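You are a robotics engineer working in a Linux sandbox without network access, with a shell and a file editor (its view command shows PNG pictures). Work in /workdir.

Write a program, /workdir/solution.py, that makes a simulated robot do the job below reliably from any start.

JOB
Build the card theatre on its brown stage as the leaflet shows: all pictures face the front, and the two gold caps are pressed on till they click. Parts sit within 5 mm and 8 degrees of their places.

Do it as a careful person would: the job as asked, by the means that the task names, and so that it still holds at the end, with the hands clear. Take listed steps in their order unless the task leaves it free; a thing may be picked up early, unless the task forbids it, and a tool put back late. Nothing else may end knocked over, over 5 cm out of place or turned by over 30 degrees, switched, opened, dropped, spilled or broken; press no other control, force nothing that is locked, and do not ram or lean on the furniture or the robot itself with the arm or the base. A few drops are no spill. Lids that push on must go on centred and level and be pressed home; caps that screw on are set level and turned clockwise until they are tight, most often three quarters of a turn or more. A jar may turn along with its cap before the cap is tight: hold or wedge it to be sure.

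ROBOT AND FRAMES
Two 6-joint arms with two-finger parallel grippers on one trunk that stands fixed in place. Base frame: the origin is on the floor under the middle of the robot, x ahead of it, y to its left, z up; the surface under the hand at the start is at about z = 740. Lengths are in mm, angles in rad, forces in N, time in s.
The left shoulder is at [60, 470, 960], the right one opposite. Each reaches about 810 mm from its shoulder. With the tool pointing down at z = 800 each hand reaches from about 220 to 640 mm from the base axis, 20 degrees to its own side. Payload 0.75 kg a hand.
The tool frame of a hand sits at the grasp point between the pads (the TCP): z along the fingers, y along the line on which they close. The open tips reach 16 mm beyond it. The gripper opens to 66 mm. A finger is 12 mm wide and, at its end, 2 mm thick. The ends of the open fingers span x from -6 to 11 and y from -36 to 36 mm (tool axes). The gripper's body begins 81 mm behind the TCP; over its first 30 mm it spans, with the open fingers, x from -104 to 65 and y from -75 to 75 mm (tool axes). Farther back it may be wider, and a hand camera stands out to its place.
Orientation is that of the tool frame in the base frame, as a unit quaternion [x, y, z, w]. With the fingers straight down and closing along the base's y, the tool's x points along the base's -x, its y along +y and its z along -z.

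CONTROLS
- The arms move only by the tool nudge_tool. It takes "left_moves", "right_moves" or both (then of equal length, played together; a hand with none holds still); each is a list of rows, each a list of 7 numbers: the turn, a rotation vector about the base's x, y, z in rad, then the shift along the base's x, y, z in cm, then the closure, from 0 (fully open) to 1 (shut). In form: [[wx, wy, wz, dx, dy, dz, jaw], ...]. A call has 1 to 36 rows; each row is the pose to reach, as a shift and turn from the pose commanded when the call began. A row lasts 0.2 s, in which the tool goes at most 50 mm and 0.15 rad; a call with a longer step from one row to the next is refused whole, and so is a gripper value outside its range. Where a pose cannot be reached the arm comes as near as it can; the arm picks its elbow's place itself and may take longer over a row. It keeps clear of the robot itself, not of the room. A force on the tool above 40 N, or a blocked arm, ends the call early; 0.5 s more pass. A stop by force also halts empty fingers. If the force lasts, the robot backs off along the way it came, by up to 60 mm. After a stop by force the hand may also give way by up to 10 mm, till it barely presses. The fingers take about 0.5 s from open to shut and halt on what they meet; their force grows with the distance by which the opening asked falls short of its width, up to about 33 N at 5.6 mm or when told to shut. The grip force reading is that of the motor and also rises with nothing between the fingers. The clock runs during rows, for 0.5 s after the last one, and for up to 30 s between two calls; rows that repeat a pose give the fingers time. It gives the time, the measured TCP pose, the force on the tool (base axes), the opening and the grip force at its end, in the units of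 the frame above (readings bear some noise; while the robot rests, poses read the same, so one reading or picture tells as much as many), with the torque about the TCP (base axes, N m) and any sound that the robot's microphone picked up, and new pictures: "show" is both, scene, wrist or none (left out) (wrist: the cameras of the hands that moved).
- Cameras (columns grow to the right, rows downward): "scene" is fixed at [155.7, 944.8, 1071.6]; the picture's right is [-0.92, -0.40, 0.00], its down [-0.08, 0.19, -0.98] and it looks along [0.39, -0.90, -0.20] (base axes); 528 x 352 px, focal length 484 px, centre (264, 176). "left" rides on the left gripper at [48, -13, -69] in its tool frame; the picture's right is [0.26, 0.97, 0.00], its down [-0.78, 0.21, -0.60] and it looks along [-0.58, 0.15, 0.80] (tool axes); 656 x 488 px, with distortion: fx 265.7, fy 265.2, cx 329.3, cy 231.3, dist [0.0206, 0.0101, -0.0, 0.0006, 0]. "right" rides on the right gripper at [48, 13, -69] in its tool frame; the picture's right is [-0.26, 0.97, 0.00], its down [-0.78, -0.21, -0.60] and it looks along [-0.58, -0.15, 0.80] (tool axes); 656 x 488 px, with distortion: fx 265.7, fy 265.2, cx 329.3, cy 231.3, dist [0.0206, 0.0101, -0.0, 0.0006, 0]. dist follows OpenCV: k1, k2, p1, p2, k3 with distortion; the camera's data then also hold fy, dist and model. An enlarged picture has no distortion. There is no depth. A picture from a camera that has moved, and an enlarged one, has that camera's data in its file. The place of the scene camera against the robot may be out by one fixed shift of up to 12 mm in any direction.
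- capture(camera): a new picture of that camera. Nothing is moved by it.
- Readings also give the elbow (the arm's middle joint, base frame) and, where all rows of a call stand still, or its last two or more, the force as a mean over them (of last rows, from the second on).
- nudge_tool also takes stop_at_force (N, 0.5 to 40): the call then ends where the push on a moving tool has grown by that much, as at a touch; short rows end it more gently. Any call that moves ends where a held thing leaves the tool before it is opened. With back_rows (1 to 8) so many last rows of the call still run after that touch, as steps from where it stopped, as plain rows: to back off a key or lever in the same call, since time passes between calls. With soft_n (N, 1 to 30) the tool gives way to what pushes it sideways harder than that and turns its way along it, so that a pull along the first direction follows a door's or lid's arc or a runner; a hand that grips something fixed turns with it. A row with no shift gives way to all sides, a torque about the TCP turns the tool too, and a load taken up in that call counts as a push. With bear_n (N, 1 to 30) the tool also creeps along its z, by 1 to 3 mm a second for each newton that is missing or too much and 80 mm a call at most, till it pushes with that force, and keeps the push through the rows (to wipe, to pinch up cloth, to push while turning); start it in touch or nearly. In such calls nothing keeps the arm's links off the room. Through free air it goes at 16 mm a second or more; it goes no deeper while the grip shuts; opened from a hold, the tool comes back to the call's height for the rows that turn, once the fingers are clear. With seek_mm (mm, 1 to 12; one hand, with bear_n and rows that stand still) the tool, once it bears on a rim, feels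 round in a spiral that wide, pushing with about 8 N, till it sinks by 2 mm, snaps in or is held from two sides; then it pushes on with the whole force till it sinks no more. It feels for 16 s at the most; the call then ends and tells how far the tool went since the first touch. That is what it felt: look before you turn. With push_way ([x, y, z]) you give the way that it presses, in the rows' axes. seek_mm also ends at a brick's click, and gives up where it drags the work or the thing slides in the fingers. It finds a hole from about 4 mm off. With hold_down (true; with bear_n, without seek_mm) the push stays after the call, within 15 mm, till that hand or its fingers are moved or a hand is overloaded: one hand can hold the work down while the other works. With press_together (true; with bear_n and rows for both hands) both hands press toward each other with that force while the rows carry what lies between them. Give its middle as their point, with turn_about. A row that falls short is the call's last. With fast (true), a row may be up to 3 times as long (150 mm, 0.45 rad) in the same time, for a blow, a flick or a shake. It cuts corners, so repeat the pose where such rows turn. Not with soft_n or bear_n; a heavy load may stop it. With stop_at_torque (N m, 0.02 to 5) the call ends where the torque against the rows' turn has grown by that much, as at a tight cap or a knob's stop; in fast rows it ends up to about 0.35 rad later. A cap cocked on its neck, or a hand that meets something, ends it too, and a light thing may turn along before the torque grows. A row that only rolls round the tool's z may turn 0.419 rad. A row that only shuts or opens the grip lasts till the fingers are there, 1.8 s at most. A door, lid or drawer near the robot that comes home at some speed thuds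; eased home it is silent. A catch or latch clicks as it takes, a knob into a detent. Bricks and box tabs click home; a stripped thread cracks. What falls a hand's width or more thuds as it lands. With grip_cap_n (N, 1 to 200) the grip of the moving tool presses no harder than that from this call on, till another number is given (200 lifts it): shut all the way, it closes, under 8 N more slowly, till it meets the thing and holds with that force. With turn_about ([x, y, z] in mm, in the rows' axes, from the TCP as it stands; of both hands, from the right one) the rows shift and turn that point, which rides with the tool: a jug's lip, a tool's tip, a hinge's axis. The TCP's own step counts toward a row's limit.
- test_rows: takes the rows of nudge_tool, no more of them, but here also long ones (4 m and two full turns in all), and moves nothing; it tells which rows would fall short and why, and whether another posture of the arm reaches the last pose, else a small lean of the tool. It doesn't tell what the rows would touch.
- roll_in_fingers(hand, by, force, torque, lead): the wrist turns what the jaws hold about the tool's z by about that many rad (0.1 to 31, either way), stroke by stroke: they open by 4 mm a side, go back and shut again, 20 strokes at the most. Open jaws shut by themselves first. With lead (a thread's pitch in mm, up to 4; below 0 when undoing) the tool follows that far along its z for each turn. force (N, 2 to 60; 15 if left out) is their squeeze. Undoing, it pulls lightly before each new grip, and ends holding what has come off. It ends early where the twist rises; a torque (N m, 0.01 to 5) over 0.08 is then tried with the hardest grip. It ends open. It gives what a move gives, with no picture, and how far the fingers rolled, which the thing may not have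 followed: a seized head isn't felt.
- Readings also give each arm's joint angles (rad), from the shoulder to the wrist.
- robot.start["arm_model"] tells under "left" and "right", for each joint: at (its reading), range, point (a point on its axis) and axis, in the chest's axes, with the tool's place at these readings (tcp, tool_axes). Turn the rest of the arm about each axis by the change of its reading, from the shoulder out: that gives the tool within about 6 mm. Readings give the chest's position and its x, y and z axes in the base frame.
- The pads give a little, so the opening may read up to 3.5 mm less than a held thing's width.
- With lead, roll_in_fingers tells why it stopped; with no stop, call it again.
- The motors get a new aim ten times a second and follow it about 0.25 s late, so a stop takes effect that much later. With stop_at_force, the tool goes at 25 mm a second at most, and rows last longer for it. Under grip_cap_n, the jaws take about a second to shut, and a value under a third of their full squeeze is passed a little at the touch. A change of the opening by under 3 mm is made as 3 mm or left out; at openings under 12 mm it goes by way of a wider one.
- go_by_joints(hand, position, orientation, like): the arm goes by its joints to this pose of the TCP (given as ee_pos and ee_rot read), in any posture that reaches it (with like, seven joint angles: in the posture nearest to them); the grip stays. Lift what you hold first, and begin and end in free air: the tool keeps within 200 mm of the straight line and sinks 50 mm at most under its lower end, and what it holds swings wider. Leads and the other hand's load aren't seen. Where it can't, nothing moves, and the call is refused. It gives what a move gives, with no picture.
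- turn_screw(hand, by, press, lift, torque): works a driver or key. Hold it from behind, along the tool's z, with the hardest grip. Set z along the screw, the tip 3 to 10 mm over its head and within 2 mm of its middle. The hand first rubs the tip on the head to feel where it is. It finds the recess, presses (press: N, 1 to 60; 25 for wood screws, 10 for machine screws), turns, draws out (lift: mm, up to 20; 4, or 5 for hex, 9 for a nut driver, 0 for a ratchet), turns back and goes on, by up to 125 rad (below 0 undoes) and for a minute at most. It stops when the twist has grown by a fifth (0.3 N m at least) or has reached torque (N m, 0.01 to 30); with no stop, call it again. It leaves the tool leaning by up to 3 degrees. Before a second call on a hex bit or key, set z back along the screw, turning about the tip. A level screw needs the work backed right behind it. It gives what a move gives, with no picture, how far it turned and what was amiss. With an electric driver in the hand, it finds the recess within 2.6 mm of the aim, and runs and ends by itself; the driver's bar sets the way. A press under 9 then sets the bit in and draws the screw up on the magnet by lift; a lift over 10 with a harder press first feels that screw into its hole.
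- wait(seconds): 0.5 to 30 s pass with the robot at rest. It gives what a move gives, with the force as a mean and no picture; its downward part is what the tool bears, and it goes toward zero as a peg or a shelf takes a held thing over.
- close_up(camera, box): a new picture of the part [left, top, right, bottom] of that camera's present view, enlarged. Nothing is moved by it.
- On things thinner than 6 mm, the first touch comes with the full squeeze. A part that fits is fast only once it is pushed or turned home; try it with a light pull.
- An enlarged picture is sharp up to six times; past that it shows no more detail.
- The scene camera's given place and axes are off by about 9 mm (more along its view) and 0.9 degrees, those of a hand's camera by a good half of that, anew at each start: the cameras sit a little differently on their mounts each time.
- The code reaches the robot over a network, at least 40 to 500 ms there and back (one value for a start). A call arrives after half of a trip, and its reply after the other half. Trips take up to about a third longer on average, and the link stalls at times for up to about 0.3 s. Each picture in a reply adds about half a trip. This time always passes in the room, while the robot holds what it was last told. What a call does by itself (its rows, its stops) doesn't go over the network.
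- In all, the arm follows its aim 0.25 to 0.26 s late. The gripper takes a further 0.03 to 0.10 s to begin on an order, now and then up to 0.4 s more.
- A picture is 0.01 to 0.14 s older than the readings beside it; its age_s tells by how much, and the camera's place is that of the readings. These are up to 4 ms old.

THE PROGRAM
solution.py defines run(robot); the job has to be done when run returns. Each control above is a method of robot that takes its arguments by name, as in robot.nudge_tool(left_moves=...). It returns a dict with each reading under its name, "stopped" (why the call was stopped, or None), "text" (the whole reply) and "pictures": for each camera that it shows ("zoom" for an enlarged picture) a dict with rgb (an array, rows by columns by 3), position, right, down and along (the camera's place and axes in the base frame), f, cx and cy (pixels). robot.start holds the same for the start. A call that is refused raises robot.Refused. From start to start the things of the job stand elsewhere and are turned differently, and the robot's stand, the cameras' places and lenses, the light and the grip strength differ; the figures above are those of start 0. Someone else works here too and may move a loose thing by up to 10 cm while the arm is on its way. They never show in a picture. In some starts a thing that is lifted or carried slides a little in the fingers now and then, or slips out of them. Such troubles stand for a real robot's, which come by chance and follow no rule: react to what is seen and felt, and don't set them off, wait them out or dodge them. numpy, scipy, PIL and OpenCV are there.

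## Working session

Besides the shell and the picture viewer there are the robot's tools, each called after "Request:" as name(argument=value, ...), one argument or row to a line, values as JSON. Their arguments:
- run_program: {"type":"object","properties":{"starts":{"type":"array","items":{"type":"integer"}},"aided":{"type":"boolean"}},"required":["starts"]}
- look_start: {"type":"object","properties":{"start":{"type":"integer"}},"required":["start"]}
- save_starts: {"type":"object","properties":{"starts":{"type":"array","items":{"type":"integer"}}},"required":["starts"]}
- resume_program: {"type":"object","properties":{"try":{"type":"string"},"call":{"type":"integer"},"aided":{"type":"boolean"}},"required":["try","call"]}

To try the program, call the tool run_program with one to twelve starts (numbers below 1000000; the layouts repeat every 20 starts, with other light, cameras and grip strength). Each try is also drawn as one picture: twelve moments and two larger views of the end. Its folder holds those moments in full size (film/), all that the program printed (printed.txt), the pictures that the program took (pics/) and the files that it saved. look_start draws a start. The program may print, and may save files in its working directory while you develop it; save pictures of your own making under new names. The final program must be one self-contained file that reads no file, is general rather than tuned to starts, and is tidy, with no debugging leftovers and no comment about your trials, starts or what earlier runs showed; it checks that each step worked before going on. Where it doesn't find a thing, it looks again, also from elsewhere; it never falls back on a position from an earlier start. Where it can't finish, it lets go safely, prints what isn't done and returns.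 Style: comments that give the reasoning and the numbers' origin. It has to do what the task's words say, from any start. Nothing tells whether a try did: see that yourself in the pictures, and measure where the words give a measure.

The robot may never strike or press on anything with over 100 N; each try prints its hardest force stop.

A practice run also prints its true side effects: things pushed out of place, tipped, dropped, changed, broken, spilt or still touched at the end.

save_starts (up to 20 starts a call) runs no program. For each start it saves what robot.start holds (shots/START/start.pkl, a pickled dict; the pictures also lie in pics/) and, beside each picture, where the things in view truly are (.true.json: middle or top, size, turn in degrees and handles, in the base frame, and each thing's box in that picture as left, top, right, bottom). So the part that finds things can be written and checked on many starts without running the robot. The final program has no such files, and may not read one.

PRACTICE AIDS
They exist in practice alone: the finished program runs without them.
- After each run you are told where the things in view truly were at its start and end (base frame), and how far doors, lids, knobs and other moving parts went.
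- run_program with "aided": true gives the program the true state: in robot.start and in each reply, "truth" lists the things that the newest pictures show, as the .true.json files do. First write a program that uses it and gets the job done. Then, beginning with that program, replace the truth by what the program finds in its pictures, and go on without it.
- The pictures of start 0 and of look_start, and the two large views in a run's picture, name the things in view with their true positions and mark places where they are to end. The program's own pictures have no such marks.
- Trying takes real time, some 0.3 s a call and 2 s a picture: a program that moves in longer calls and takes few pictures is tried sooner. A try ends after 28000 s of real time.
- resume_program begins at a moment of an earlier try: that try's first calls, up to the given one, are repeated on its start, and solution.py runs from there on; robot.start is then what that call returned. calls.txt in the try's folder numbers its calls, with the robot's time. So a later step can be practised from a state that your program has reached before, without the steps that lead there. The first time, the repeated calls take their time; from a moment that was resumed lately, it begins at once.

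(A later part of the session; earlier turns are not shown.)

Request:
run_program(
  starts=[18,15,3,2],
)

```text
start 18: the program ran to its end; ended at 981 s after 618 calls; force stops 0; side effects: none; picture: runs/026_start18/film.png
truly, at the start (base frame, mm): blue waves card middle [340.0, 352.0, 775.0], turned -90.0 degrees; teal waves card middle [340.0, -177.0, 779.0], turned -90.0 degrees; duck figure middle [340.0, 239.0, 790.0], turned -90.0 degrees; frog figure middle [340.0, -257.0, 787.0], turned -90.0 degrees; boat figure middle [340.0, -317.0, 797.0], turned -90.0 degrees; reeds card middle [395.0, 247.0, 800.0], turned -90.0 degrees; reeds card middle [395.0, -177.0, 800.0], turned -90.0 degrees; blossom tree middle [393.0, 347.0, 808.0], turned -90.0 degrees; autumn tree middle [393.0, -277.0, 808.0], turned -90.0 degrees; backdrop middle [558.0, 307.0, 827.0], turned -90.0 degrees; curtain arch middle [563.0, -237.0, 827.0], turned -90.0 degrees; roof rail middle [450.0, 307.0, 773.0], turned -90.0 degrees; roof rail middle [450.0, -237.0, 773.0], turned -90.0 degrees; purple bunting card middle [505.0, 307.0, 779.0], turned -90.0 degrees; cream bunting card middle [505.0, -237.0, 779.0], turned -90.0 degrees; footlight cap middle [325.0, 119.0, 765.0], turned -90.0 degrees
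truly, at the end (base frame, mm): blue waves card middle [439.0, 35.0, 776.0], turned -90.0 degrees; duck figure middle [460.0, 54.0, 791.0], turned -90.0 degrees; frog figure middle [460.0, 5.0, 788.0], turned -91.0 degrees; boat figure middle [523.0, 27.0, 798.0], turned -90.0 degrees; reeds card middle [481.0, 93.0, 801.0], turned -90.0 degrees; reeds card middle [481.0, -24.0, 801.0], turned -90.0 degrees; blossom tree middle [523.0, 84.0, 809.0], turned -90.0 degrees; autumn tree middle [523.0, -24.0, 809.0], turned -90.0 degrees; backdrop middle [544.0, 34.0, 828.0], turned -90.0 degrees; curtain arch middle [418.0, 35.0, 828.0], turned -90.0 degrees; roof rail middle [482.0, 113.0, 891.0], turned 0.0 degrees; roof rail middle [481.0, -43.0, 891.0], turned 180.0 degrees; purple bunting card middle [503.0, 34.0, 892.0], turned -90.0 degrees; cream bunting card middle [461.0, 34.0, 892.0], turned -90.0 degrees

start 15: the program ran to its end; ended at 1342 s after 802 calls; force stops 1, the hardest at 40 N; side effects: none; picture: runs/026_start15/film.png
truly, at the start (base frame, mm): blue waves card middle [440.0, 352.0, 775.0], turned -90.0 degrees; teal waves card middle [440.0, -177.0, 779.0], turned -90.0 degrees; duck figure middle [440.0, 239.0, 790.0], turned -90.0 degrees; frog figure middle [440.0, -257.0, 787.0], turned -90.0 degrees; boat figure middle [440.0, -317.0, 797.0], turned -90.0 degrees; reeds card middle [495.0, 247.0, 800.0], turned -90.0 degrees; reeds card middle [495.0, -177.0, 800.0], turned -90.0 degrees; blossom tree middle [493.0, 347.0, 808.0], turned -90.0 degrees; autumn tree middle [493.0, -277.0, 808.0], turned -90.0 degrees; backdrop middle [658.0, 307.0, 827.0], turned -90.0 degrees; curtain arch middle [663.0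, -237.0, 827.0], turned -90.0 degrees; roof rail middle [550.0, 307.0, 773.0], turned -90.0 degrees; roof rail middle [550.0, -237.0, 773.0], turned -90.0 degrees; purple bunting card middle [605.0, 307.0, 779.0], turned -90.0 degrees; cream bunting card middle [605.0, -237.0, 779.0], turned -90.0 degrees; footlight cap middle [425.0, 119.0, 765.0], turned -90.0 degrees
truly, at the end (base frame, mm): blue waves card middle [440.0, 352.0, 775.0], turned -90.0 degrees; teal waves card middle [602.0, 36.0, 780.0], turned -90.0 degrees; duck figure middle [560.0, 55.0, 791.0], turned -90.0 degrees; frog figure middle [560.0, 5.0, 788.0], turned -90.0 degrees; boat figure middle [623.0, 28.0, 798.0], turned -90.0 degrees; reeds card middle [581.0, 93.0, 801.0], turned -90.0 degrees; reeds card middle [581.0, -22.0, 801.0], turned -90.0 degrees; blossom tree middle [621.0, 85.0, 809.0], turned -90.0 degrees; autumn tree middle [623.0, -22.0, 809.0], turned -90.0 degrees; backdrop middle [644.0, 35.0, 828.0], turned -90.0 degrees; curtain arch middle [518.0, 36.0, 828.0], turned -90.0 degrees; roof rail middle [581.0, 114.0, 891.0], turned 0.0 degrees; roof rail middle [581.0, -43.0, 891.0], turned 180.0 degrees; purple bunting card middle [602.0, 36.0, 892.0], turned -90.0 degrees; cream bunting card middle [560.0, 35.0, 892.0], turned -90.0 degrees

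start 3: the program ran to its end; ended at 1709 s after 1204 calls; force stops 1, the hardest at 40 N; side effects: none; picture: runs/026_start3/film.png
truly, at the start (base frame, mm): blue waves card middle [490.0, 352.0, 775.0], turned -90.0 degrees; teal waves card middle [490.0, -177.0, 779.0], turned -90.0 degrees; duck figure middle [490.0, 239.0, 790.0], turned -90.0 degrees; frog figure middle [490.0, -257.0, 787.0], turned -90.0 degrees; boat figure middle [490.0, -317.0, 797.0], turned -90.0 degrees; reeds card middle [545.0, 247.0, 800.0], turned -90.0 degrees; reeds card middle [545.0, -177.0, 800.0], turned -90.0 degrees; blossom tree middle [543.0, 347.0, 808.0], turned -90.0 degrees; autumn tree middle [543.0, -277.0, 808.0], turned -90.0 degrees; backdrop middle [708.0, 307.0, 827.0], turned -90.0 degrees; curtain arch middle [713.0, -237.0, 827.0], turned -90.0 degrees; roof rail middle [600.0, 307.0, 773.0], turned -90.0 degrees; roof rail middle [600.0, -237.0, 773.0], turned -90.0 degrees; purple bunting card middle [655.0, 307.0, 779.0], turned -90.0 degrees; cream bunting card middle [655.0, -237.0, 779.0], turned -90.0 degrees; footlight cap middle [475.0, 119.0, 765.0], turned -90.0 degrees
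truly, at the end (base frame, mm): blue waves card middle [587.0, 35.0, 776.0], turned -89.0 degrees; teal waves card middle [632.0, 36.0, 776.0], turned -90.0 degrees; duck figure middle [607.0, 55.0, 791.0], turned -89.0 degrees; frog figure middle [608.0, 6.0, 788.0], turned -89.0 degrees; boat figure middle [671.0, 28.0, 798.0], turned -89.0 degrees; reeds card middle [627.0, 94.0, 801.0], turned -89.0 degrees; reeds card middle [630.0, -22.0, 801.0], turned -89.0 degrees; blossom tree middle [667.0, 86.0, 809.0], turned -89.0 degrees; autumn tree middle [670.0, -21.0, 809.0], turned -89.0 degrees; backdrop middle [692.0, 37.0, 828.0], turned -89.0 degrees; curtain arch middle [566.0, 34.0, 828.0], turned -89.0 degrees; roof rail middle [627.0, 113.0, 891.0], turned 1.0 degrees; roof rail middle [630.0, -43.0, 891.0], turned -179.0 degrees; purple bunting card middle [650.0, 35.0, 892.0], turned -89.0 degrees; cream bunting card middle [607.0, 35.0, 892.0], turned -89.0 degrees; footlight cap middle [538.0, 69.0, 776.0], turned -68.0 degrees

start 2: the program ran to its end; ended at 1315 s after 858 calls; force stops 0; side effects: none; picture: runs/026_start2/film.png
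truly, at the start (base frame, mm): blue waves card middle [490.0, 252.0, 775.0], turned -90.0 degrees; teal waves card middle [490.0, -277.0, 779.0], turned -90.0 degrees; duck figure middle [490.0, 139.0, 790.0], turned -90.0 degrees; reeds card middle [545.0, 147.0, 800.0], turned -90.0 degrees; reeds card middle [545.0, -277.0, 800.0], turned -90.0 degrees; blossom tree middle [543.0, 247.0, 808.0], turned -90.0 degrees; autumn tree middle [543.0, -377.0, 808.0], turned -90.0 degrees; backdrop middle [708.0, 207.0, 827.0], turned -90.0 degrees; curtain arch middle [713.0, -337.0, 827.0], turned -90.0 degrees; roof rail middle [600.0, 207.0, 773.0], turned -90.0 degrees; roof rail middle [600.0, -337.0, 773.0], turned -90.0 degrees; purple bunting card middle [655.0, 207.0, 779.0], turned -90.0 degrees; cream bunting card middle [655.0, -337.0, 779.0], turned -90.0 degrees; footlight cap middle [460.0, 27.0, 765.0], turned 95.0 degrees; footlight cap middle [475.0, -138.0, 765.0], turned 69.0 degrees; theatre board middle [600.0, -65.0, 757.0], turned -90.0 degrees
truly, at the end (base frame, mm): blue waves card middle [587.0, -66.0, 776.0], turned -91.0 degrees; teal waves card middle [650.0, -66.0, 780.0], turned -90.0 degrees; duck figure middle [608.0, -45.0, 791.0], turned -91.0 degrees; frog figure middle [608.0, -95.0, 788.0], turned -91.0 degrees; boat figure middle [671.0, -74.0, 798.0], turned -90.0 degrees; reeds card middle [629.0, -8.0, 801.0], turned -91.0 degrees; reeds card middle [628.0, -123.0, 801.0], turned -90.0 degrees; blossom tree middle [669.0, -16.0, 809.0], turned -90.0 degrees; autumn tree middle [669.0, -124.0, 809.0], turned -90.0 degrees; backdrop middle [692.0, -66.0, 828.0], turned -90.0 degrees; curtain arch middle [566.0, -65.0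, 828.0], turned -90.0 degrees; roof rail middle [630.0, 12.0, 891.0], turned 0.0 degrees; roof rail middle [629.0, -144.0, 891.0], turned 180.0 degrees; purple bunting card middle [650.0, -65.0, 892.0], turned -90.0 degrees; cream bunting card middle [608.0, -66.0, 892.0], turned -90.0 degrees; footlight cap middle [537.0, -34.0, 780.0], turned 102.0 degrees
```

```bash
cd /workdir; for s in 18 15; do echo "--- $s"; grep -E "^==|SETBACK|BUILT|!!|Error|File" runs/026_start$s/log.txt | cut -c1-170; done
```

```text
--- 18
== right cap r t0 (0,5) a0 L0 c17 t26 real26
    !! c40 58.9 None ['heard: snap']
  BUILT right cap #6 ev0.77 63 1.00 [-0.  -0.   1.  -0.4 -4.8 -0. ] c45
== left cap l t0 (0,5) a0 L0 c48 t68 real66
    !! c77 113.2 None ['heard: snap']
  BUILT left cap #11 ev0.70 41 0.65 [ 0.1 -0.  -0.5  0.4 -4.5  0. ] c82
== blue waves l t0 (21,22) a0 L0 c82 t119 real117
  BUILT blue waves #16 ev0.62 84 0.99 [ 0.1 -0.1  1.2 -0.  -2.3  0.1] c120
== teal waves l t48 (10,28) a0 L0 c120 t174 real166
  BUILT teal waves #22 ev0.81 69 0.82 [ 0.1  0.5  0.2  0.1 -0.3 -0.1] c152
== boat r t32 (1,47) a0 L3 c152 t227 real217
  BUILT boat #28 ev0.70 129 0.99 [-0.   0.2  0.  -0.3 -1.  -0.2] c190
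== frog r t24 (4,34) a0 L0 c190 t291 real276
  BUILT frog #33 ev0.73 124 0.98 [-0.2  0.3 -0.3  0.   0.  -0.3] c228
== duck l t8 (0,32) a0 L0 c228 t347 real329
  BUILT duck #38 ev0.74 97 1.00 [-0.3  0.6  0.   0.2  0.5  0.4] c261
== left reeds l t8 (2,51) a0 L0 c261 t399 real379
  BUILT left reeds #44 ev0.50 272 0.99 [-0.1  0.9  1.1  0.6 -0.9  0.1] c295
== right reeds r t24 (9,49) a0 L0 c295 t450 real426
  BUILT right reeds #49 ev0.49 264 0.99 [ 0.2 -1.4  0.7 -0.2 -1.1  0.2] c326
== autumn tree r t40 (0,80) a0 L0 c326 t501 real477
  BUILT autumn tree #54 ev0.69 220 1.00 [-0.1 -1.2 -0.  -0.1 -0.1  0.1] c362
== blossom tree l t24 (1,71) a0 L0 c362 t554 real525
  BUILT blossom tree #62 ev0.90 197 0.96 [-0.6 -0.   0.3  0.1  0.2  0.3] c393
== backdrop l t40 (15,123) a0 L0 c393 t604 real573
  BUILT backdrop #69 ev0.67 422 0.87 [-1.8 -0.   0.9  0.1 -1.2  0.2] c428
== arch r t24 (-1,114) a0 L0 c428 t660 real630
  BUILT arch #74 ev0.81 828 1.00 [-0.2 -0.2 -0.  -0.  -1.8 -0. ] c463
== right rail r t24 (3,21) a0 L0 c463 t718 real692
  BUILT right rail #82 ev0.85 201 0.94 [-4.1  0.8 -0.2  5.4 -0.2  0.1] c496
== left rail l t0 (6,20) a0 L0 c496 t770 real742
  BUILT left rail #94 ev0.92 212 0.97 [-5.6  1.1  0.8  0.5  0.3  0. ] c532
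== purple bunting l t40 (14,26) a0 L0 c532 t830 real798
  BUILT purple bunting #102 ev0.81 495 0.97 [-6.1 -0.2 -0.9 -0.1  0.1 -0.2] c564
== cream bunting r t40 (-14,26) a0 L0 c564 t883 real845
  BUILT cream bunting #110 ev0.71 378 0.76 [-7.5 -0.  -0.4  0.2  3.8  0.1] c596
--- 15
== right cap r t32 (0,6) a0 L0 c53 t79 real67
    !! c82 126.2 stopped in row 7 (right hand): the force on the tool passed its limit at 40 N (the readings are from after the stop); the commanded pose is now the measu
    !! c83 127.3 None ['stops so far: 1, the hardest at 40 N']
    !! c84 128.5 None ['stops so far: 1, the hardest at 40 N']
    !! c85 130.4 None ['stops so far: 1, the hardest at 40 N']
    !! c86 131.8 None ['stops so far: 1, the hardest at 40 N']
  BUILT right cap #8 ev0.48 58 0.85 [ 0.1  1.   0.7  0.2  4.3 -0. ] c87
    !! c88 135.4 None ['stops so far: 1, the hardest at 40 N']
    !! c89 136.8 None ['stops so far: 1, the hardest at 40 N']
== left cap l t8 (0,5) a0 L0 c90 t137 real121
    !! c91 141.9 None ['stops so far: 1, the hardest at 40 N']
    !! c92 144.7 None ['stops so far: 1, the hardest at 40 N']
    !! c93 146.0 None ['stops so far: 1, the hardest at 40 N']
    !! c95 148.1 None ['stops so far: 1, the hardest at 40 N']
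    !! c96 149.2 None ['stops so far: 1, the hardest at 40 N']
    !! c97 150.5 None ['stops so far: 1, the hardest at 40 N']
    !! c98 151.5 None ['stops so far: 1, the hardest at 40 N']
    !! c99 152.6 None ['stops so far: 1, the hardest at 40 N']
    !! c100 153.9 None ['stops so far: 1, the hardest at 40 N']
    !! c101 155.7 None ['stops so far: 1, the hardest at 40 N']
    !! c102 157.6 None ['stops so far: 1, the hardest at 40 N']
    !! c103 162.3 None ['stops so far: 1, the hardest at 40 N']
    !! c104 163.6 None ['stops so far: 1, the hardest at 40 N']
    !! c105 165.0 None ['stops so far: 1, the hardest at 40 N']
    !! c107 167.2 None ['stops so far: 1, the hardest at 40 N']
    !! c109 170.2 None ['stops so far: 1, the hardest at 40 N']
    !! c110 171.2 None ['stops so far: 1, the hardest at 40 N']
    !! c111 175.3 None ['stops so far: 1, the hardest at 40 N']
    !! c112 176.7 None ['stops so far: 1, the hardest at 40 N']
    !! c115 179.1 None ['stops so far: 1, the hardest at 40 N']
    !! c116 180.2 None ['stops so far: 1, the hardest at 40 N']
    !! c117 181.2 None ['stops so far: 1, the hardest at 40 N']
    !! c118 182.3 None ['stops so far: 1, the hardest at 40 N']
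    !! c119 184.9 None ['stops so far: 1, the hardest at 40 N']
    !! c120 187.8 None ['heard: snap', 'stops so far: 1, the hardest at 40 N']
    !! c121 188.9 None ['stops so far: 1, the hardest at 40 N']
    !! c122 190.2 None ['stops so far: 1, the hardest at 40 N']
    !! c123 191.7 None ['stops so far: 1, the hardest at 40 N']
    !! c124 193.1 None ['stops so far: 1, the hardest at 40 N']
  BUILT left cap #14 ev0.68 62 1.00 [-0.   0.4  1.   0.4 -4.7  0. ] c125
    !! c126 201.4 None ['stops so far: 1, the hardest at 40 N']
    !! c127 202.8 None ['stops so far: 1, the hardest at 40 N']
    !! c129 206.4 None ['stops so far: 1, the hardest at 40 N']
    !! c130 207.8 None ['stops so far: 1, the hardest at 40 N']
    !! c132 210.1 None ['stops so far: 1, the hardest at 40 N']
    !! c133 211.5 None ['stops so far: 1, the hardest at 40 N']
    !! c135 213.9 None ['stops so far: 1, the hardest at 40 N']
    !! c136 215.2 None ['stops so far: 1, the hardest at 40 N']
    !! c138 217.9 None ['stops so far: 1, the hardest at 40 N']
    !! c139 219.3 None ['stops so far: 1, the hardest at 40 N']
    !! c141 222.0 None ['stops so far: 1, the hardest at 40 N']
    !! c142 223.4 None ['stops so far: 1, the hardest at 40 N']
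    !! c144 225.9 None ['stops so far: 1, the hardest at 40 N']
    !! c145 227.2 None ['stops so far: 1, the hardest at 40 N']
    !! c147 229.6 None ['stops so far: 1, the hardest at 40 N']
    !! c148 230.9 None ['stops so far: 1, the hardest at 40 N']
    !! c150 234.1 None ['stops so far: 1, the hardest at 40 N']
    !! c151 235.4 None ['stops so far: 1, the hardest at 40 N']
    !! c153 239.2 None ['stops so far: 1, the hardest at 40 N']
    !! c154 240.6 None ['stops so far: 1, the hardest at 40 N']
    !! c156 243.3 None ['stops so far: 1, the hardest at 40 N']
    !! c157 244.6 None ['stops so far: 1, the hardest at 40 N']
    !! c159 247.4 None ['stops so far: 1, the hardest at 40 N']
    !! c160 248.8 None ['stops so far: 1, the hardest at 40 N']
    !! c162 250.9 None ['stops so far: 1, the hardest at 40 N']
    !! c163 252.2 None ['stops so far: 1, the hardest at 40 N']
    !! c165 254.4 None ['stops so far: 1, the hardest at 40 N']
    !! c166 255.7 None ['stops so far: 1, the hardest at 40 N']
SETBACK the blue waves isn't to be seen c167 fetch < build < go < run < <module> < _run_code < _run_module_as_main
    !! c168 257.7 None ['stops so far: 1, the hardest at 40 N']
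    !! c169 258.8 None ['stops so far: 1, the hardest at 40 N']
    !! c170 259.9 None ['stops so far: 1, the hardest at 40 N']
    !! c171 261.2 None ['stops so far: 1, the hardest at 40 N']
    !! c172 262.3 None ['stops so far: 1, the hardest at 40 N']
    !! c173 263.4 None ['stops so far: 1, the hardest at 40 N']
    !! c174 265.3 None ['stops so far: 1, the hardest at 40 N']
    !! c175 266.6 None ['stops so far: 1, the hardest at 40 N']
    !! c177 269.4 None ['stops so far: 1, the hardest at 40 N']
    !! c178 270.8 None ['stops so far: 1, the hardest at 40 N']
    !! c180 273.1 None ['stops so far: 1, the hardest at 40 N']
    !! c181 274.5 None ['stops so far: 1, the hardest at 40 N']
    !! c183 277.3 None ['stops so far: 1, the hardest at 40 N']
    !! c184 278.6 None ['stops so far: 1, the hardest at 40 N']
    !! c186 281.3 None ['stops so far: 1, the hardest at 40 N']
    !! c187 282.7 None ['stops so far: 1, the hardest at 40 N']
    !! c189 285.6 None ['stops so far: 1, the hardest at 40 N']
    !! c190 286.9 None ['stops so far: 1, the hardest at 40 N']
    !! c192 289.5 None ['stops so far: 1, the hardest at 40 N']
    !! c193 290.9 None ['stops so far: 1, the hardest at 40 N']
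    !! c195 293.2 None ['stops so far: 1, the hardest at 40 N']
    !! c196 294.5 None ['stops so far: 1, the hardest at 40 N']
    !! c198 297.6 None ['stops so far: 1, the hardest at 40 N']
    !! c199 299.0 None ['stops so far: 1, the hardest at 40 N']
    !! c201 302.9 None ['stops so far: 1, the hardest at 40 N']
    !! c202 304.3 None ['stops so far: 1, the hardest at 40 N']
    !! c204 307.5 None ['stops so far: 1, the hardest at 40 N']
    !! c205 308.9 None ['stops so far: 1, the hardest at 40 N']
    !! c207 311.6 None ['stops so far: 1, the hardest at 40 N']
    !! c208 313.0 None ['stops so far: 1, the hardest at 40 N']
    !! c210 315.1 None ['stops so far: 1, the hardest at 40 N']
    !! c211 316.4 None ['stops so far: 1, the hardest at 40 N']
    !! c213 318.6 None ['stops so far: 1, the hardest at 40 N']
    !! c214 319.9 None ['stops so far: 1, the hardest at 40 N']
SETBACK the blue waves isn't to be seen c215 fetch < build < go < run < <module> < _run_code < _run_module_as_main
    !! c216 321.9 None ['stops so far: 1, the hardest at 40 N']
    !! c217 323.0 None ['stops so far: 1, the hardest at 40 N']
    !! c218 324.1 None ['stops so far: 1, the hardest at 40 N']
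    !! c219 325.4 None ['stops so far: 1, the hardest at 40 N']
    !! c220 326.5 None ['stops so far: 1, the hardest at 40 N']
    !! c221 327.6 None ['stops so far: 1, the hardest at 40 N']
== teal waves r t32 (-27,28) a0 L23 > l t40 (30,27) a10 L5 c221 t328 real279
    !! c222 335.8 None ['stops so far: 1, the hardest at 40 N']
    !! c223 337.2 None ['stops so far: 1, the hardest at 40 N']
    !! c225 340.2 None ['stops so far: 1, the hardest at 40 N']
    !! c226 341.4 None ['stops so far: 1, the hardest at 40 N']
    !! c227 342.4 None ['stops so far: 1, the hardest at 40 N']
    !! c228 344.1 None ['stops so far: 1, the hardest at 40 N']
    !! c229 345.2 None ['stops so far: 1, the hardest at 40 N']
    !! c230 346.3 None ['stops so far: 1, the hardest at 40 N']
    !! c231 347.4 None ['stops so far: 1, the hardest at 40 N']
    !! c232 348.7 None ['stops so far: 1, the hardest at 40 N']
    !! c233 349.9 None ['stops so far: 1, the hardest at 40 N']
    !! c234 352.0 None ['stops so far: 1, the hardest at 40 N']
    !! c235 354.6 None ['stops so far: 1, the hardest at 40 N']
    !! c236 357.7 None ['stops so far: 1, the hardest at 40 N']
    !! c237 361.7 None ['stops so far: 1, the hardest at 40 N']
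    !! c238 363.0 None ['stops so far: 1, the hardest at 40 N']
    !! c239 364.3 None ['stops so far: 1, the hardest at 40 N']
    !! c241 366.5 None ['stops so far: 1, the hardest at 40 N']
    !! c243 371.1 None ['stops so far: 1, the hardest at 40 N']
    !! c244 373.5 None ['stops so far: 1, the hardest at 40 N']
    !! c245 374.6 None ['stops so far: 1, the hardest at 40 N']
    !! c246 375.7 None ['stops so far: 1, the hardest at 40 N']
    !! c247 376.7 None ['stops so far: 1, the hardest at 40 N']
    !! c248 377.8 None ['stops so far: 1, the hardest at 40 N']
    !! c249 379.1 None ['stops so far: 1, the hardest at 40 N']
    !! c250 380.4 None ['stops so far: 1, the hardest at 40 N']
    !! c251 383.1 None ['stops so far: 1, the hardest at 40 N']
    !! c252 386.7 None ['stops so far: 1, the hardest at 40 N']
    !! c253 390.3 None ['stops so far: 1, the hardest at 40 N']
    !! c254 395.7 None ['stops so far: 1, the hardest at 40 N']
    !! c255 397.2 None ['stops so far: 1, the hardest at 40 N']
    !! c256 398.5 None ['stops so far: 1, the hardest at 40 N']
    !! c258 400.5 None ['stops so far: 1, the hardest at 40 N']
    !! c260 402.5 None ['stops so far: 1, the hardest at 40 N']
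    !! c261 403.6 None ['stops so far: 1, the hardest at 40 N']
    !! c262 404.7 None ['stops so far: 1, the hardest at 40 N']
    !! c263 406.0 None ['stops so far: 1, the hardest at 40 N']
    !! c264 407.4 None ['stops so far: 1, the hardest at 40 N']
    !! c267 409.8 None ['stops so far: 1, the hardest at 40 N']
    !! c268 410.9 None ['stops so far: 1, the hardest at 40 N']
    !! c269 413.6 None ['stops so far: 1, the hardest at 40 N']
    !! c270 414.9 None ['stops so far: 1, the hardest at 40 N']
    !! c273 417.2 None ['stops so far: 1, the hardest at 40 N']
    !! c274 419.4 None ['stops so far: 1, the hardest at 40 N']
    !! c275 420.8 None ['stops so far: 1, the hardest at 40 N']
    !! c276 421.9 None ['stops so far: 1, the hardest at 40 N']
    !! c277 423.1 None ['stops so far: 1, the hardest at 40 N']
    !! c278 424.4 None ['stops so far: 1, the hardest at 40 N']
    !! c279 425.9 None ['stops so far: 1, the hardest at 40 N']
    !! c280 426.9 None ['stops so far: 1, the hardest at 40 N']
    !! c281 428.0 None ['stops so far: 1, the hardest at 40 N']
    !! c282 429.1 None ['stops so far: 1, the hardest at 40 N']
    !! c283 430.7 None ['stops so far: 1, the hardest at 40 N']
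    !! c284 432.1 None ['stops so far: 1, the hardest at 40 N']
  BUILT teal waves #25 ev0.84 72 0.82 [ 0.   0.5  0.2  0.1 -0.4  0. ] c285
== boat r t40 (-2,58) a0 L26 > l t48 (8,44) ainf L12 c285 t432 real376
    !! c286 440.0 None ['stops so far: 1, the hardest at 40 N']
    !! c287 441.3 None ['stops so far: 1, the hardest at 40 N']
    !! c289 444.9 None ['stops so far: 1, the hardest at 40 N']
    !! c290 446.7 None ['stops so far: 1, the hardest at 40 N']
    !! c291 447.8 None ['stops so far: 1, the hardest at 40 N']
    !! c292 448.8 None ['stops so far: 1, the hardest at 40 N']
    !! c293 449.9 None ['stops so far: 1, the hardest at 40 N']
    !! c294 451.0 None ['stops so far: 1, the hardest at 40 N']
    !! c295 452.2 None ['stops so far: 1, the hardest at 40 N']
    !! c296 454.1 None ['stops so far: 1, the hardest at 40 N']
    !! c297 458.9 None ['stops so far: 1, the hardest at 40 N']
    !! c298 463.6 None ['stops so far: 1, the hardest at 40 N']
    !! c299 467.5 None ['stops so far: 1, the hardest at 40 N']
    !! c300 469.4 None ['stops so far: 1, the hardest at 40 N']
    !! c301 470.8 None ['stops so far: 1, the hardest at 40 N']
    !! c303 472.9 None ['stops so far: 1, the hardest at 40 N']
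    !! c305 477.8 None ['stops so far: 1, the hardest at 40 N']
    !! c306 480.6 None ['stops so far: 1, the hardest at 40 N']
    !! c307 481.7 None ['stops so far: 1, the hardest at 40 N']
    !! c308 482.7 None ['stops so far: 1, the hardest at 40 N']
    !! c309 483.8 None ['stops so far: 1, the hardest at 40 N']
    !! c310 485.1 None ['stops so far: 1, the hardest at 40 N']
    !! c311 486.2 None ['stops so far: 1, the hardest at 40 N']
    !! c312 488.9 None ['stops so far: 1, the hardest at 40 N']
    !! c313 492.7 None ['stops so far: 1, the hardest at 40 N']
    !! c314 497.1 None ['stops so far: 1, the hardest at 40 N']
    !! c315 502.1 None ['stops so far: 1, the hardest at 40 N']
    !! c316 503.7 None ['stops so far: 1, the hardest at 40 N']
    !! c317 505.1 None ['stops so far: 1, the hardest at 40 N']
    !! c319 507.1 None ['stops so far: 1, the hardest at 40 N']
< truncated lines 237-409 >
....7 None ['stops so far: 1, the hardest at 40 N']
    !! c527 864.1 None ['stops so far: 1, the hardest at 40 N']
    !! c529 867.6 None ['stops so far: 1, the hardest at 40 N']
    !! c530 869.8 None ['stops so far: 1, the hardest at 40 N']
    !! c531 870.8 None ['stops so far: 1, the hardest at 40 N']
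    !! c532 871.9 None ['stops so far: 1, the hardest at 40 N']
    !! c533 873.0 None ['stops so far: 1, the hardest at 40 N']
    !! c534 874.1 None ['stops so far: 1, the hardest at 40 N']
    !! c535 876.0 None ['stops so far: 1, the hardest at 40 N']
    !! c536 882.5 None ['stops so far: 1, the hardest at 40 N']
    !! c537 886.5 None ['stops so far: 1, the hardest at 40 N']
    !! c538 888.0 None ['stops so far: 1, the hardest at 40 N']
    !! c539 889.3 None ['stops so far: 1, the hardest at 40 N']
    !! c541 891.4 None ['stops so far: 1, the hardest at 40 N']
    !! c543 894.0 None ['stops so far: 1, the hardest at 40 N']
    !! c544 895.0 None ['stops so far: 1, the hardest at 40 N']
    !! c545 896.1 None ['stops so far: 1, the hardest at 40 N']
    !! c546 897.4 None ['stops so far: 1, the hardest at 40 N']
    !! c547 898.7 None ['stops so far: 1, the hardest at 40 N']
    !! c550 901.5 None ['stops so far: 1, the hardest at 40 N']
    !! c551 902.6 None ['stops so far: 1, the hardest at 40 N']
    !! c552 903.7 None ['stops so far: 1, the hardest at 40 N']
    !! c553 906.5 None ['stops so far: 1, the hardest at 40 N']
    !! c554 907.6 None ['stops so far: 1, the hardest at 40 N']
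    !! c555 908.6 None ['stops so far: 1, the hardest at 40 N']
    !! c556 910.0 None ['stops so far: 1, the hardest at 40 N']
    !! c559 912.7 None ['stops so far: 1, the hardest at 40 N']
    !! c560 913.9 None ['stops so far: 1, the hardest at 40 N']
    !! c561 916.0 None ['stops so far: 1, the hardest at 40 N']
    !! c562 917.4 None ['stops so far: 1, the hardest at 40 N']
  BUILT blossom tree #74 ev0.84 207 0.97 [-0.2 -0.7 -0.2 -0.2 -2.4  0. ] c563
== backdrop l t56 (38,122) a5 L10 c563 t917 real818
    !! c564 923.9 None ['stops so far: 1, the hardest at 40 N']
    !! c565 925.3 None ['stops so far: 1, the hardest at 40 N']
    !! c567 929.1 None ['stops so far: 1, the hardest at 40 N']
    !! c568 930.2 None ['stops so far: 1, the hardest at 40 N']
    !! c569 931.3 None ['stops so far: 1, the hardest at 40 N']
    !! c570 933.2 None ['stops so far: 1, the hardest at 40 N']
    !! c571 934.2 None ['stops so far: 1, the hardest at 40 N']
    !! c572 935.4 None ['stops so far: 1, the hardest at 40 N']
    !! c573 936.5 None ['stops so far: 1, the hardest at 40 N']
    !! c574 937.6 None ['stops so far: 1, the hardest at 40 N']
    !! c575 938.8 None ['stops so far: 1, the hardest at 40 N']
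    !! c576 941.3 None ['stops so far: 1, the hardest at 40 N']
    !! c577 946.3 None ['stops so far: 1, the hardest at 40 N']
    !! c578 951.9 None ['stops so far: 1, the hardest at 40 N']
    !! c579 955.7 None ['stops so far: 1, the hardest at 40 N']
    !! c580 956.8 None ['stops so far: 1, the hardest at 40 N']
    !! c581 958.1 None ['stops so far: 1, the hardest at 40 N']
    !! c583 960.2 None ['stops so far: 1, the hardest at 40 N']
    !! c585 966.0 None ['stops so far: 1, the hardest at 40 N']
    !! c586 967.3 None ['stops so far: 1, the hardest at 40 N']
    !! c587 968.7 None ['stops so far: 1, the hardest at 40 N']
    !! c590 971.9 None ['stops so far: 1, the hardest at 40 N']
    !! c591 973.0 None ['stops so far: 1, the hardest at 40 N']
    !! c592 974.1 None ['stops so far: 1, the hardest at 40 N']
    !! c593 976.8 None ['stops so far: 1, the hardest at 40 N']
    !! c594 978.1 None ['stops so far: 1, the hardest at 40 N']
    !! c597 980.8 None ['stops so far: 1, the hardest at 40 N']
    !! c598 982.0 None ['stops so far: 1, the hardest at 40 N']
    !! c599 983.5 None ['stops so far: 1, the hardest at 40 N']
    !! c600 984.6 None ['stops so far: 1, the hardest at 40 N']
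    !! c601 986.3 None ['stops so far: 1, the hardest at 40 N']
    !! c602 987.4 None ['stops so far: 1, the hardest at 40 N']
    !! c603 988.9 None ['stops so far: 1, the hardest at 40 N']
    !! c604 990.0 None ['stops so far: 1, the hardest at 40 N']
    !! c605 992.4 None ['stops so far: 1, the hardest at 40 N']
    !! c606 993.5 None ['stops so far: 1, the hardest at 40 N']
    !! c607 995.0 None ['stops so far: 1, the hardest at 40 N']
    !! c608 996.3 None ['stops so far: 1, the hardest at 40 N']
  BUILT backdrop #81 ev0.64 381 0.92 [-1.4 -0.8  0.8 -0.3 -1.7 -0.1] c609
== arch r t56 (-27,122) a8 L0 c609 t996 real900
    !! c610 1002.0 None ['stops so far: 1, the hardest at 40 N']
    !! c611 1003.4 None ['stops so far: 1, the hardest at 40 N']
    !! c613 1006.5 None ['stops so far: 1, the hardest at 40 N']
    !! c614 1007.5 None ['stops so far: 1, the hardest at 40 N']
    !! c615 1008.6 None ['stops so far: 1, the hardest at 40 N']
    !! c616 1010.5 None ['stops so far: 1, the hardest at 40 N']
    !! c617 1011.7 None ['stops so far: 1, the hardest at 40 N']
    !! c618 1014.2 None ['stops so far: 1, the hardest at 40 N']
    !! c619 1019.3 None ['stops so far: 1, the hardest at 40 N']
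    !! c620 1027.9 None ['stops so far: 1, the hardest at 40 N']
    !! c621 1031.1 None ['stops so far: 1, the hardest at 40 N']
    !! c622 1032.5 None ['stops so far: 1, the hardest at 40 N']
    !! c623 1033.9 None ['stops so far: 1, the hardest at 40 N']
    !! c625 1036.0 None ['stops so far: 1, the hardest at 40 N']
    !! c627 1038.4 None ['stops so far: 1, the hardest at 40 N']
    !! c628 1039.9 None ['stops so far: 1, the hardest at 40 N']
    !! c629 1041.2 None ['stops so far: 1, the hardest at 40 N']
    !! c632 1044.0 None ['stops so far: 1, the hardest at 40 N']
    !! c633 1046.7 None ['stops so far: 1, the hardest at 40 N']
    !! c634 1047.8 None ['stops so far: 1, the hardest at 40 N']
    !! c635 1049.1 None ['stops so far: 1, the hardest at 40 N']
    !! c638 1051.9 None ['stops so far: 1, the hardest at 40 N']
    !! c639 1053.1 None ['stops so far: 1, the hardest at 40 N']
    !! c640 1055.0 None ['stops so far: 1, the hardest at 40 N']
    !! c641 1056.1 None ['stops so far: 1, the hardest at 40 N']
    !! c642 1057.9 None ['stops so far: 1, the hardest at 40 N']
    !! c643 1059.3 None ['stops so far: 1, the hardest at 40 N']
  BUILT arch #86 ev0.71 760 0.99 [-0.   0.1  0.1  0.1 -2.8  0. ] c644
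== right rail r t56 (-3,23) a0 L0 c644 t1059 real961
    !! c645 1066.3 None ['stops so far: 1, the hardest at 40 N']
    !! c646 1067.7 None ['stops so far: 1, the hardest at 40 N']
    !! c648 1070.6 None ['stops so far: 1, the hardest at 40 N']
    !! c649 1071.6 None ['stops so far: 1, the hardest at 40 N']
    !! c650 1073.1 None ['stops so far: 1, the hardest at 40 N']
    !! c651 1074.2 None ['stops so far: 1, the hardest at 40 N']
    !! c652 1075.5 None ['stops so far: 1, the hardest at 40 N']
    !! c653 1077.8 None ['stops so far: 1, the hardest at 40 N']
    !! c654 1084.7 None ['stops so far: 1, the hardest at 40 N']
    !! c655 1087.3 None ['stops so far: 1, the hardest at 40 N']
    !! c656 1088.3 None ['stops so far: 1, the hardest at 40 N']
    !! c657 1089.7 None ['stops so far: 1, the hardest at 40 N']
    !! c659 1091.8 None ['stops so far: 1, the hardest at 40 N']
    !! c661 1094.3 None ['stops so far: 1, the hardest at 40 N']
    !! c662 1095.6 None ['stops so far: 1, the hardest at 40 N']
    !! c663 1096.9 None ['stops so far: 1, the hardest at 40 N']
    !! c666 1102.4 None ['stops so far: 1, the hardest at 40 N']
    !! c667 1103.4 None ['stops so far: 1, the hardest at 40 N']
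    !! c668 1104.8 None ['stops so far: 1, the hardest at 40 N']
    !! c671 1108.2 None ['stops so far: 1, the hardest at 40 N']
    !! c672 1109.5 None ['stops so far: 1, the hardest at 40 N']
    !! c673 1111.0 None ['stops so far: 1, the hardest at 40 N']
    !! c674 1112.3 None ['stops so far: 1, the hardest at 40 N']
  BUILT right rail #98 ev0.79 215 0.97 [-5.7  0.4 -0.   4.5 -0.1  0.3] c675
== left rail l t32 (5,21) a0 L0 c675 t1112 real1014
    !! c676 1118.0 None ['stops so far: 1, the hardest at 40 N']
    !! c677 1119.3 None ['stops so far: 1, the hardest at 40 N']
    !! c679 1123.0 None ['stops so far: 1, the hardest at 40 N']
    !! c680 1124.1 None ['stops so far: 1, the hardest at 40 N']
    !! c681 1125.2 None ['stops so far: 1, the hardest at 40 N']
    !! c682 1126.6 None ['stops so far: 1, the hardest at 40 N']
    !! c683 1127.7 None ['stops so far: 1, the hardest at 40 N']
    !! c684 1128.7 None ['stops so far: 1, the hardest at 40 N']
    !! c685 1129.8 None ['stops so far: 1, the hardest at 40 N']
    !! c686 1130.9 None ['stops so far: 1, the hardest at 40 N']
    !! c687 1132.2 None ['stops so far: 1, the hardest at 40 N']
    !! c688 1134.4 None ['stops so far: 1, the hardest at 40 N']
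    !! c689 1138.8 None ['stops so far: 1, the hardest at 40 N']
    !! c690 1145.5 None ['stops so far: 1, the hardest at 40 N']
    !! c691 1150.0 None ['stops so far: 1, the hardest at 40 N']
    !! c692 1151.5 None ['stops so far: 1, the hardest at 40 N']
    !! c693 1152.8 None ['stops so far: 1, the hardest at 40 N']
    !! c695 1155.0 None ['stops so far: 1, the hardest at 40 N']
    !! c697 1157.8 None ['stops so far: 1, the hardest at 40 N']
    !! c698 1159.0 None ['stops so far: 1, the hardest at 40 N']
    !! c699 1160.4 None ['stops so far: 1, the hardest at 40 N']
    !! c702 1163.8 None ['stops so far: 1, the hardest at 40 N']
    !! c703 1164.9 None ['stops so far: 1, the hardest at 40 N']
    !! c704 1166.0 None ['stops so far: 1, the hardest at 40 N']
    !! c705 1167.0 None ['stops so far: 1, the hardest at 40 N']
    !! c706 1169.7 None ['stops so far: 1, the hardest at 40 N']
    !! c707 1170.9 None ['stops so far: 1, the hardest at 40 N']
    !! c708 1172.2 None ['stops so far: 1, the hardest at 40 N']
    !! c711 1175.1 None ['stops so far: 1, the hardest at 40 N']
    !! c712 1177.2 None ['stops so far: 1, the hardest at 40 N']
    !! c713 1178.8 None ['stops so far: 1, the hardest at 40 N']
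    !! c714 1180.2 None ['stops so far: 1, the hardest at 40 N']
  BUILT left rail #109 ev0.92 212 0.96 [ 3.5 -0.5 -0.4  0.3  0.1 -0.4] c715
== purple bunting l t56 (26,29) a0 L2 c715 t1180 real1078
    !! c716 1188.1 None ['stops so far: 1, the hardest at 40 N']
    !! c717 1189.5 None ['stops so far: 1, the hardest at 40 N']
    !! c719 1193.0 None ['stops so far: 1, the hardest at 40 N']
    !! c720 1194.6 None ['stops so far: 1, the hardest at 40 N']
    !! c721 1195.9 None ['stops so far: 1, the hardest at 40 N']
    !! c722 1198.1 None ['stops so far: 1, the hardest at 40 N']
    !! c723 1202.4 None ['stops so far: 1, the hardest at 40 N']
    !! c724 1208.7 None ['stops so far: 1, the hardest at 40 N']
    !! c725 1212.9 None ['stops so far: 1, the hardest at 40 N']
    !! c726 1214.0 None ['stops so far: 1, the hardest at 40 N']
    !! c727 1215.3 None ['stops so far: 1, the hardest at 40 N']
    !! c729 1217.5 None ['stops so far: 1, the hardest at 40 N']
    !! c731 1219.7 None ['stops so far: 1, the hardest at 40 N']
    !! c732 1221.6 None ['stops so far: 1, the hardest at 40 N']
    !! c733 1222.9 None ['stops so far: 1, the hardest at 40 N']
    !! c736 1225.5 None ['stops so far: 1, the hardest at 40 N']
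    !! c737 1226.6 None ['stops so far: 1, the hardest at 40 N']
    !! c738 1229.2 None ['stops so far: 1, the hardest at 40 N']
    !! c739 1230.5 None ['stops so far: 1, the hardest at 40 N']
    !! c740 1231.6 None ['stops so far: 1, the hardest at 40 N']
    !! c741 1234.3 None ['stops so far: 1, the hardest at 40 N']
    !! c742 1235.7 None ['stops so far: 1, the hardest at 40 N']
    !! c745 1238.0 None ['stops so far: 1, the hardest at 40 N']
    !! c746 1239.3 None ['stops so far: 1, the hardest at 40 N']
    !! c747 1240.8 None ['stops so far: 1, the hardest at 40 N']
    !! c748 1242.1 None ['stops so far: 1, the hardest at 40 N']
  BUILT purple bunting #117 ev0.77 481 0.99 [ 0.3 -0.  -1.5 -0.1  0.2 -0.2] c749
== cream bunting r t56 (-26,29) a0 L1 c749 t1242 real1140
    !! c750 1247.2 None ['stops so far: 1, the hardest at 40 N']
    !! c751 1248.5 None ['stops so far: 1, the hardest at 40 N']
    !! c753 1252.3 None ['stops so far: 1, the hardest at 40 N']
    !! c754 1253.3 None ['stops so far: 1, the hardest at 40 N']
    !! c755 1255.0 None ['stops so far: 1, the hardest at 40 N']
    !! c756 1256.1 None ['stops so far: 1, the hardest at 40 N']
    !! c757 1257.3 None ['stops so far: 1, the hardest at 40 N']
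    !! c758 1259.6 None ['stops so far: 1, the hardest at 40 N']
    !! c759 1264.4 None ['stops so far: 1, the hardest at 40 N']
    !! c760 1270.7 None ['stops so far: 1, the hardest at 40 N']
    !! c761 1274.1 None ['stops so far: 1, the hardest at 40 N']
    !! c762 1276.4 None ['stops so far: 1, the hardest at 40 N']
    !! c763 1277.8 None ['stops so far: 1, the hardest at 40 N']
    !! c765 1280.8 None ['stops so far: 1, the hardest at 40 N']
    !! c767 1282.8 None ['stops so far: 1, the hardest at 40 N']
    !! c768 1284.9 None ['stops so far: 1, the hardest at 40 N']
    !! c769 1286.2 None ['stops so far: 1, the hardest at 40 N']
    !! c772 1288.7 None ['stops so far: 1, the hardest at 40 N']
    !! c773 1291.4 None ['stops so far: 1, the hardest at 40 N']
    !! c774 1292.7 None ['stops so far: 1, the hardest at 40 N']
    !! c777 1295.3 None ['stops so far: 1, the hardest at 40 N']
    !! c778 1296.3 None ['stops so far: 1, the hardest at 40 N']
    !! c779 1298.0 None ['stops so far: 1, the hardest at 40 N']
    !! c780 1299.3 None ['stops so far: 1, the hardest at 40 N']
  BUILT cream bunting #126 ev0.65 386 0.78 [-4.2 -0.5 -0.1  0.3  4.2  0.4] c781
    !! c782 1306.4 None ['stops so far: 1, the hardest at 40 N']
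    !! c783 1310.2 None ['stops so far: 1, the hardest at 40 N']
    !! c784 1314.0 None ['stops so far: 1, the hardest at 40 N']
    !! c785 1315.5 None ['stops so far: 1, the hardest at 40 N']
    !! c786 1316.9 None ['stops so far: 1, the hardest at 40 N']
    !! c788 1319.4 None ['stops so far: 1, the hardest at 40 N']
    !! c789 1321.3 None ['stops so far: 1, the hardest at 40 N']
    !! c790 1322.3 None ['stops so far: 1, the hardest at 40 N']
    !! c791 1323.4 None ['stops so far: 1, the hardest at 40 N']
    !! c792 1324.5 None ['stops so far: 1, the hardest at 40 N']
    !! c793 1325.6 None ['stops so far: 1, the hardest at 40 N']
    !! c794 1326.7 None ['stops so far: 1, the hardest at 40 N']
    !! c795 1328.1 None ['stops so far: 1, the hardest at 40 N']
    !! c797 1330.1 None ['stops so far: 1, the hardest at 40 N']
    !! c798 1332.0 None ['stops so far: 1, the hardest at 40 N']
    !! c799 1333.3 None ['stops so far: 1, the hardest at 40 N']
    !! c801 1338.8 None ['stops so far: 1, the hardest at 40 N']
    !! c802 1342.3 None ['stops so far: 1, the hardest at 40 N']
```

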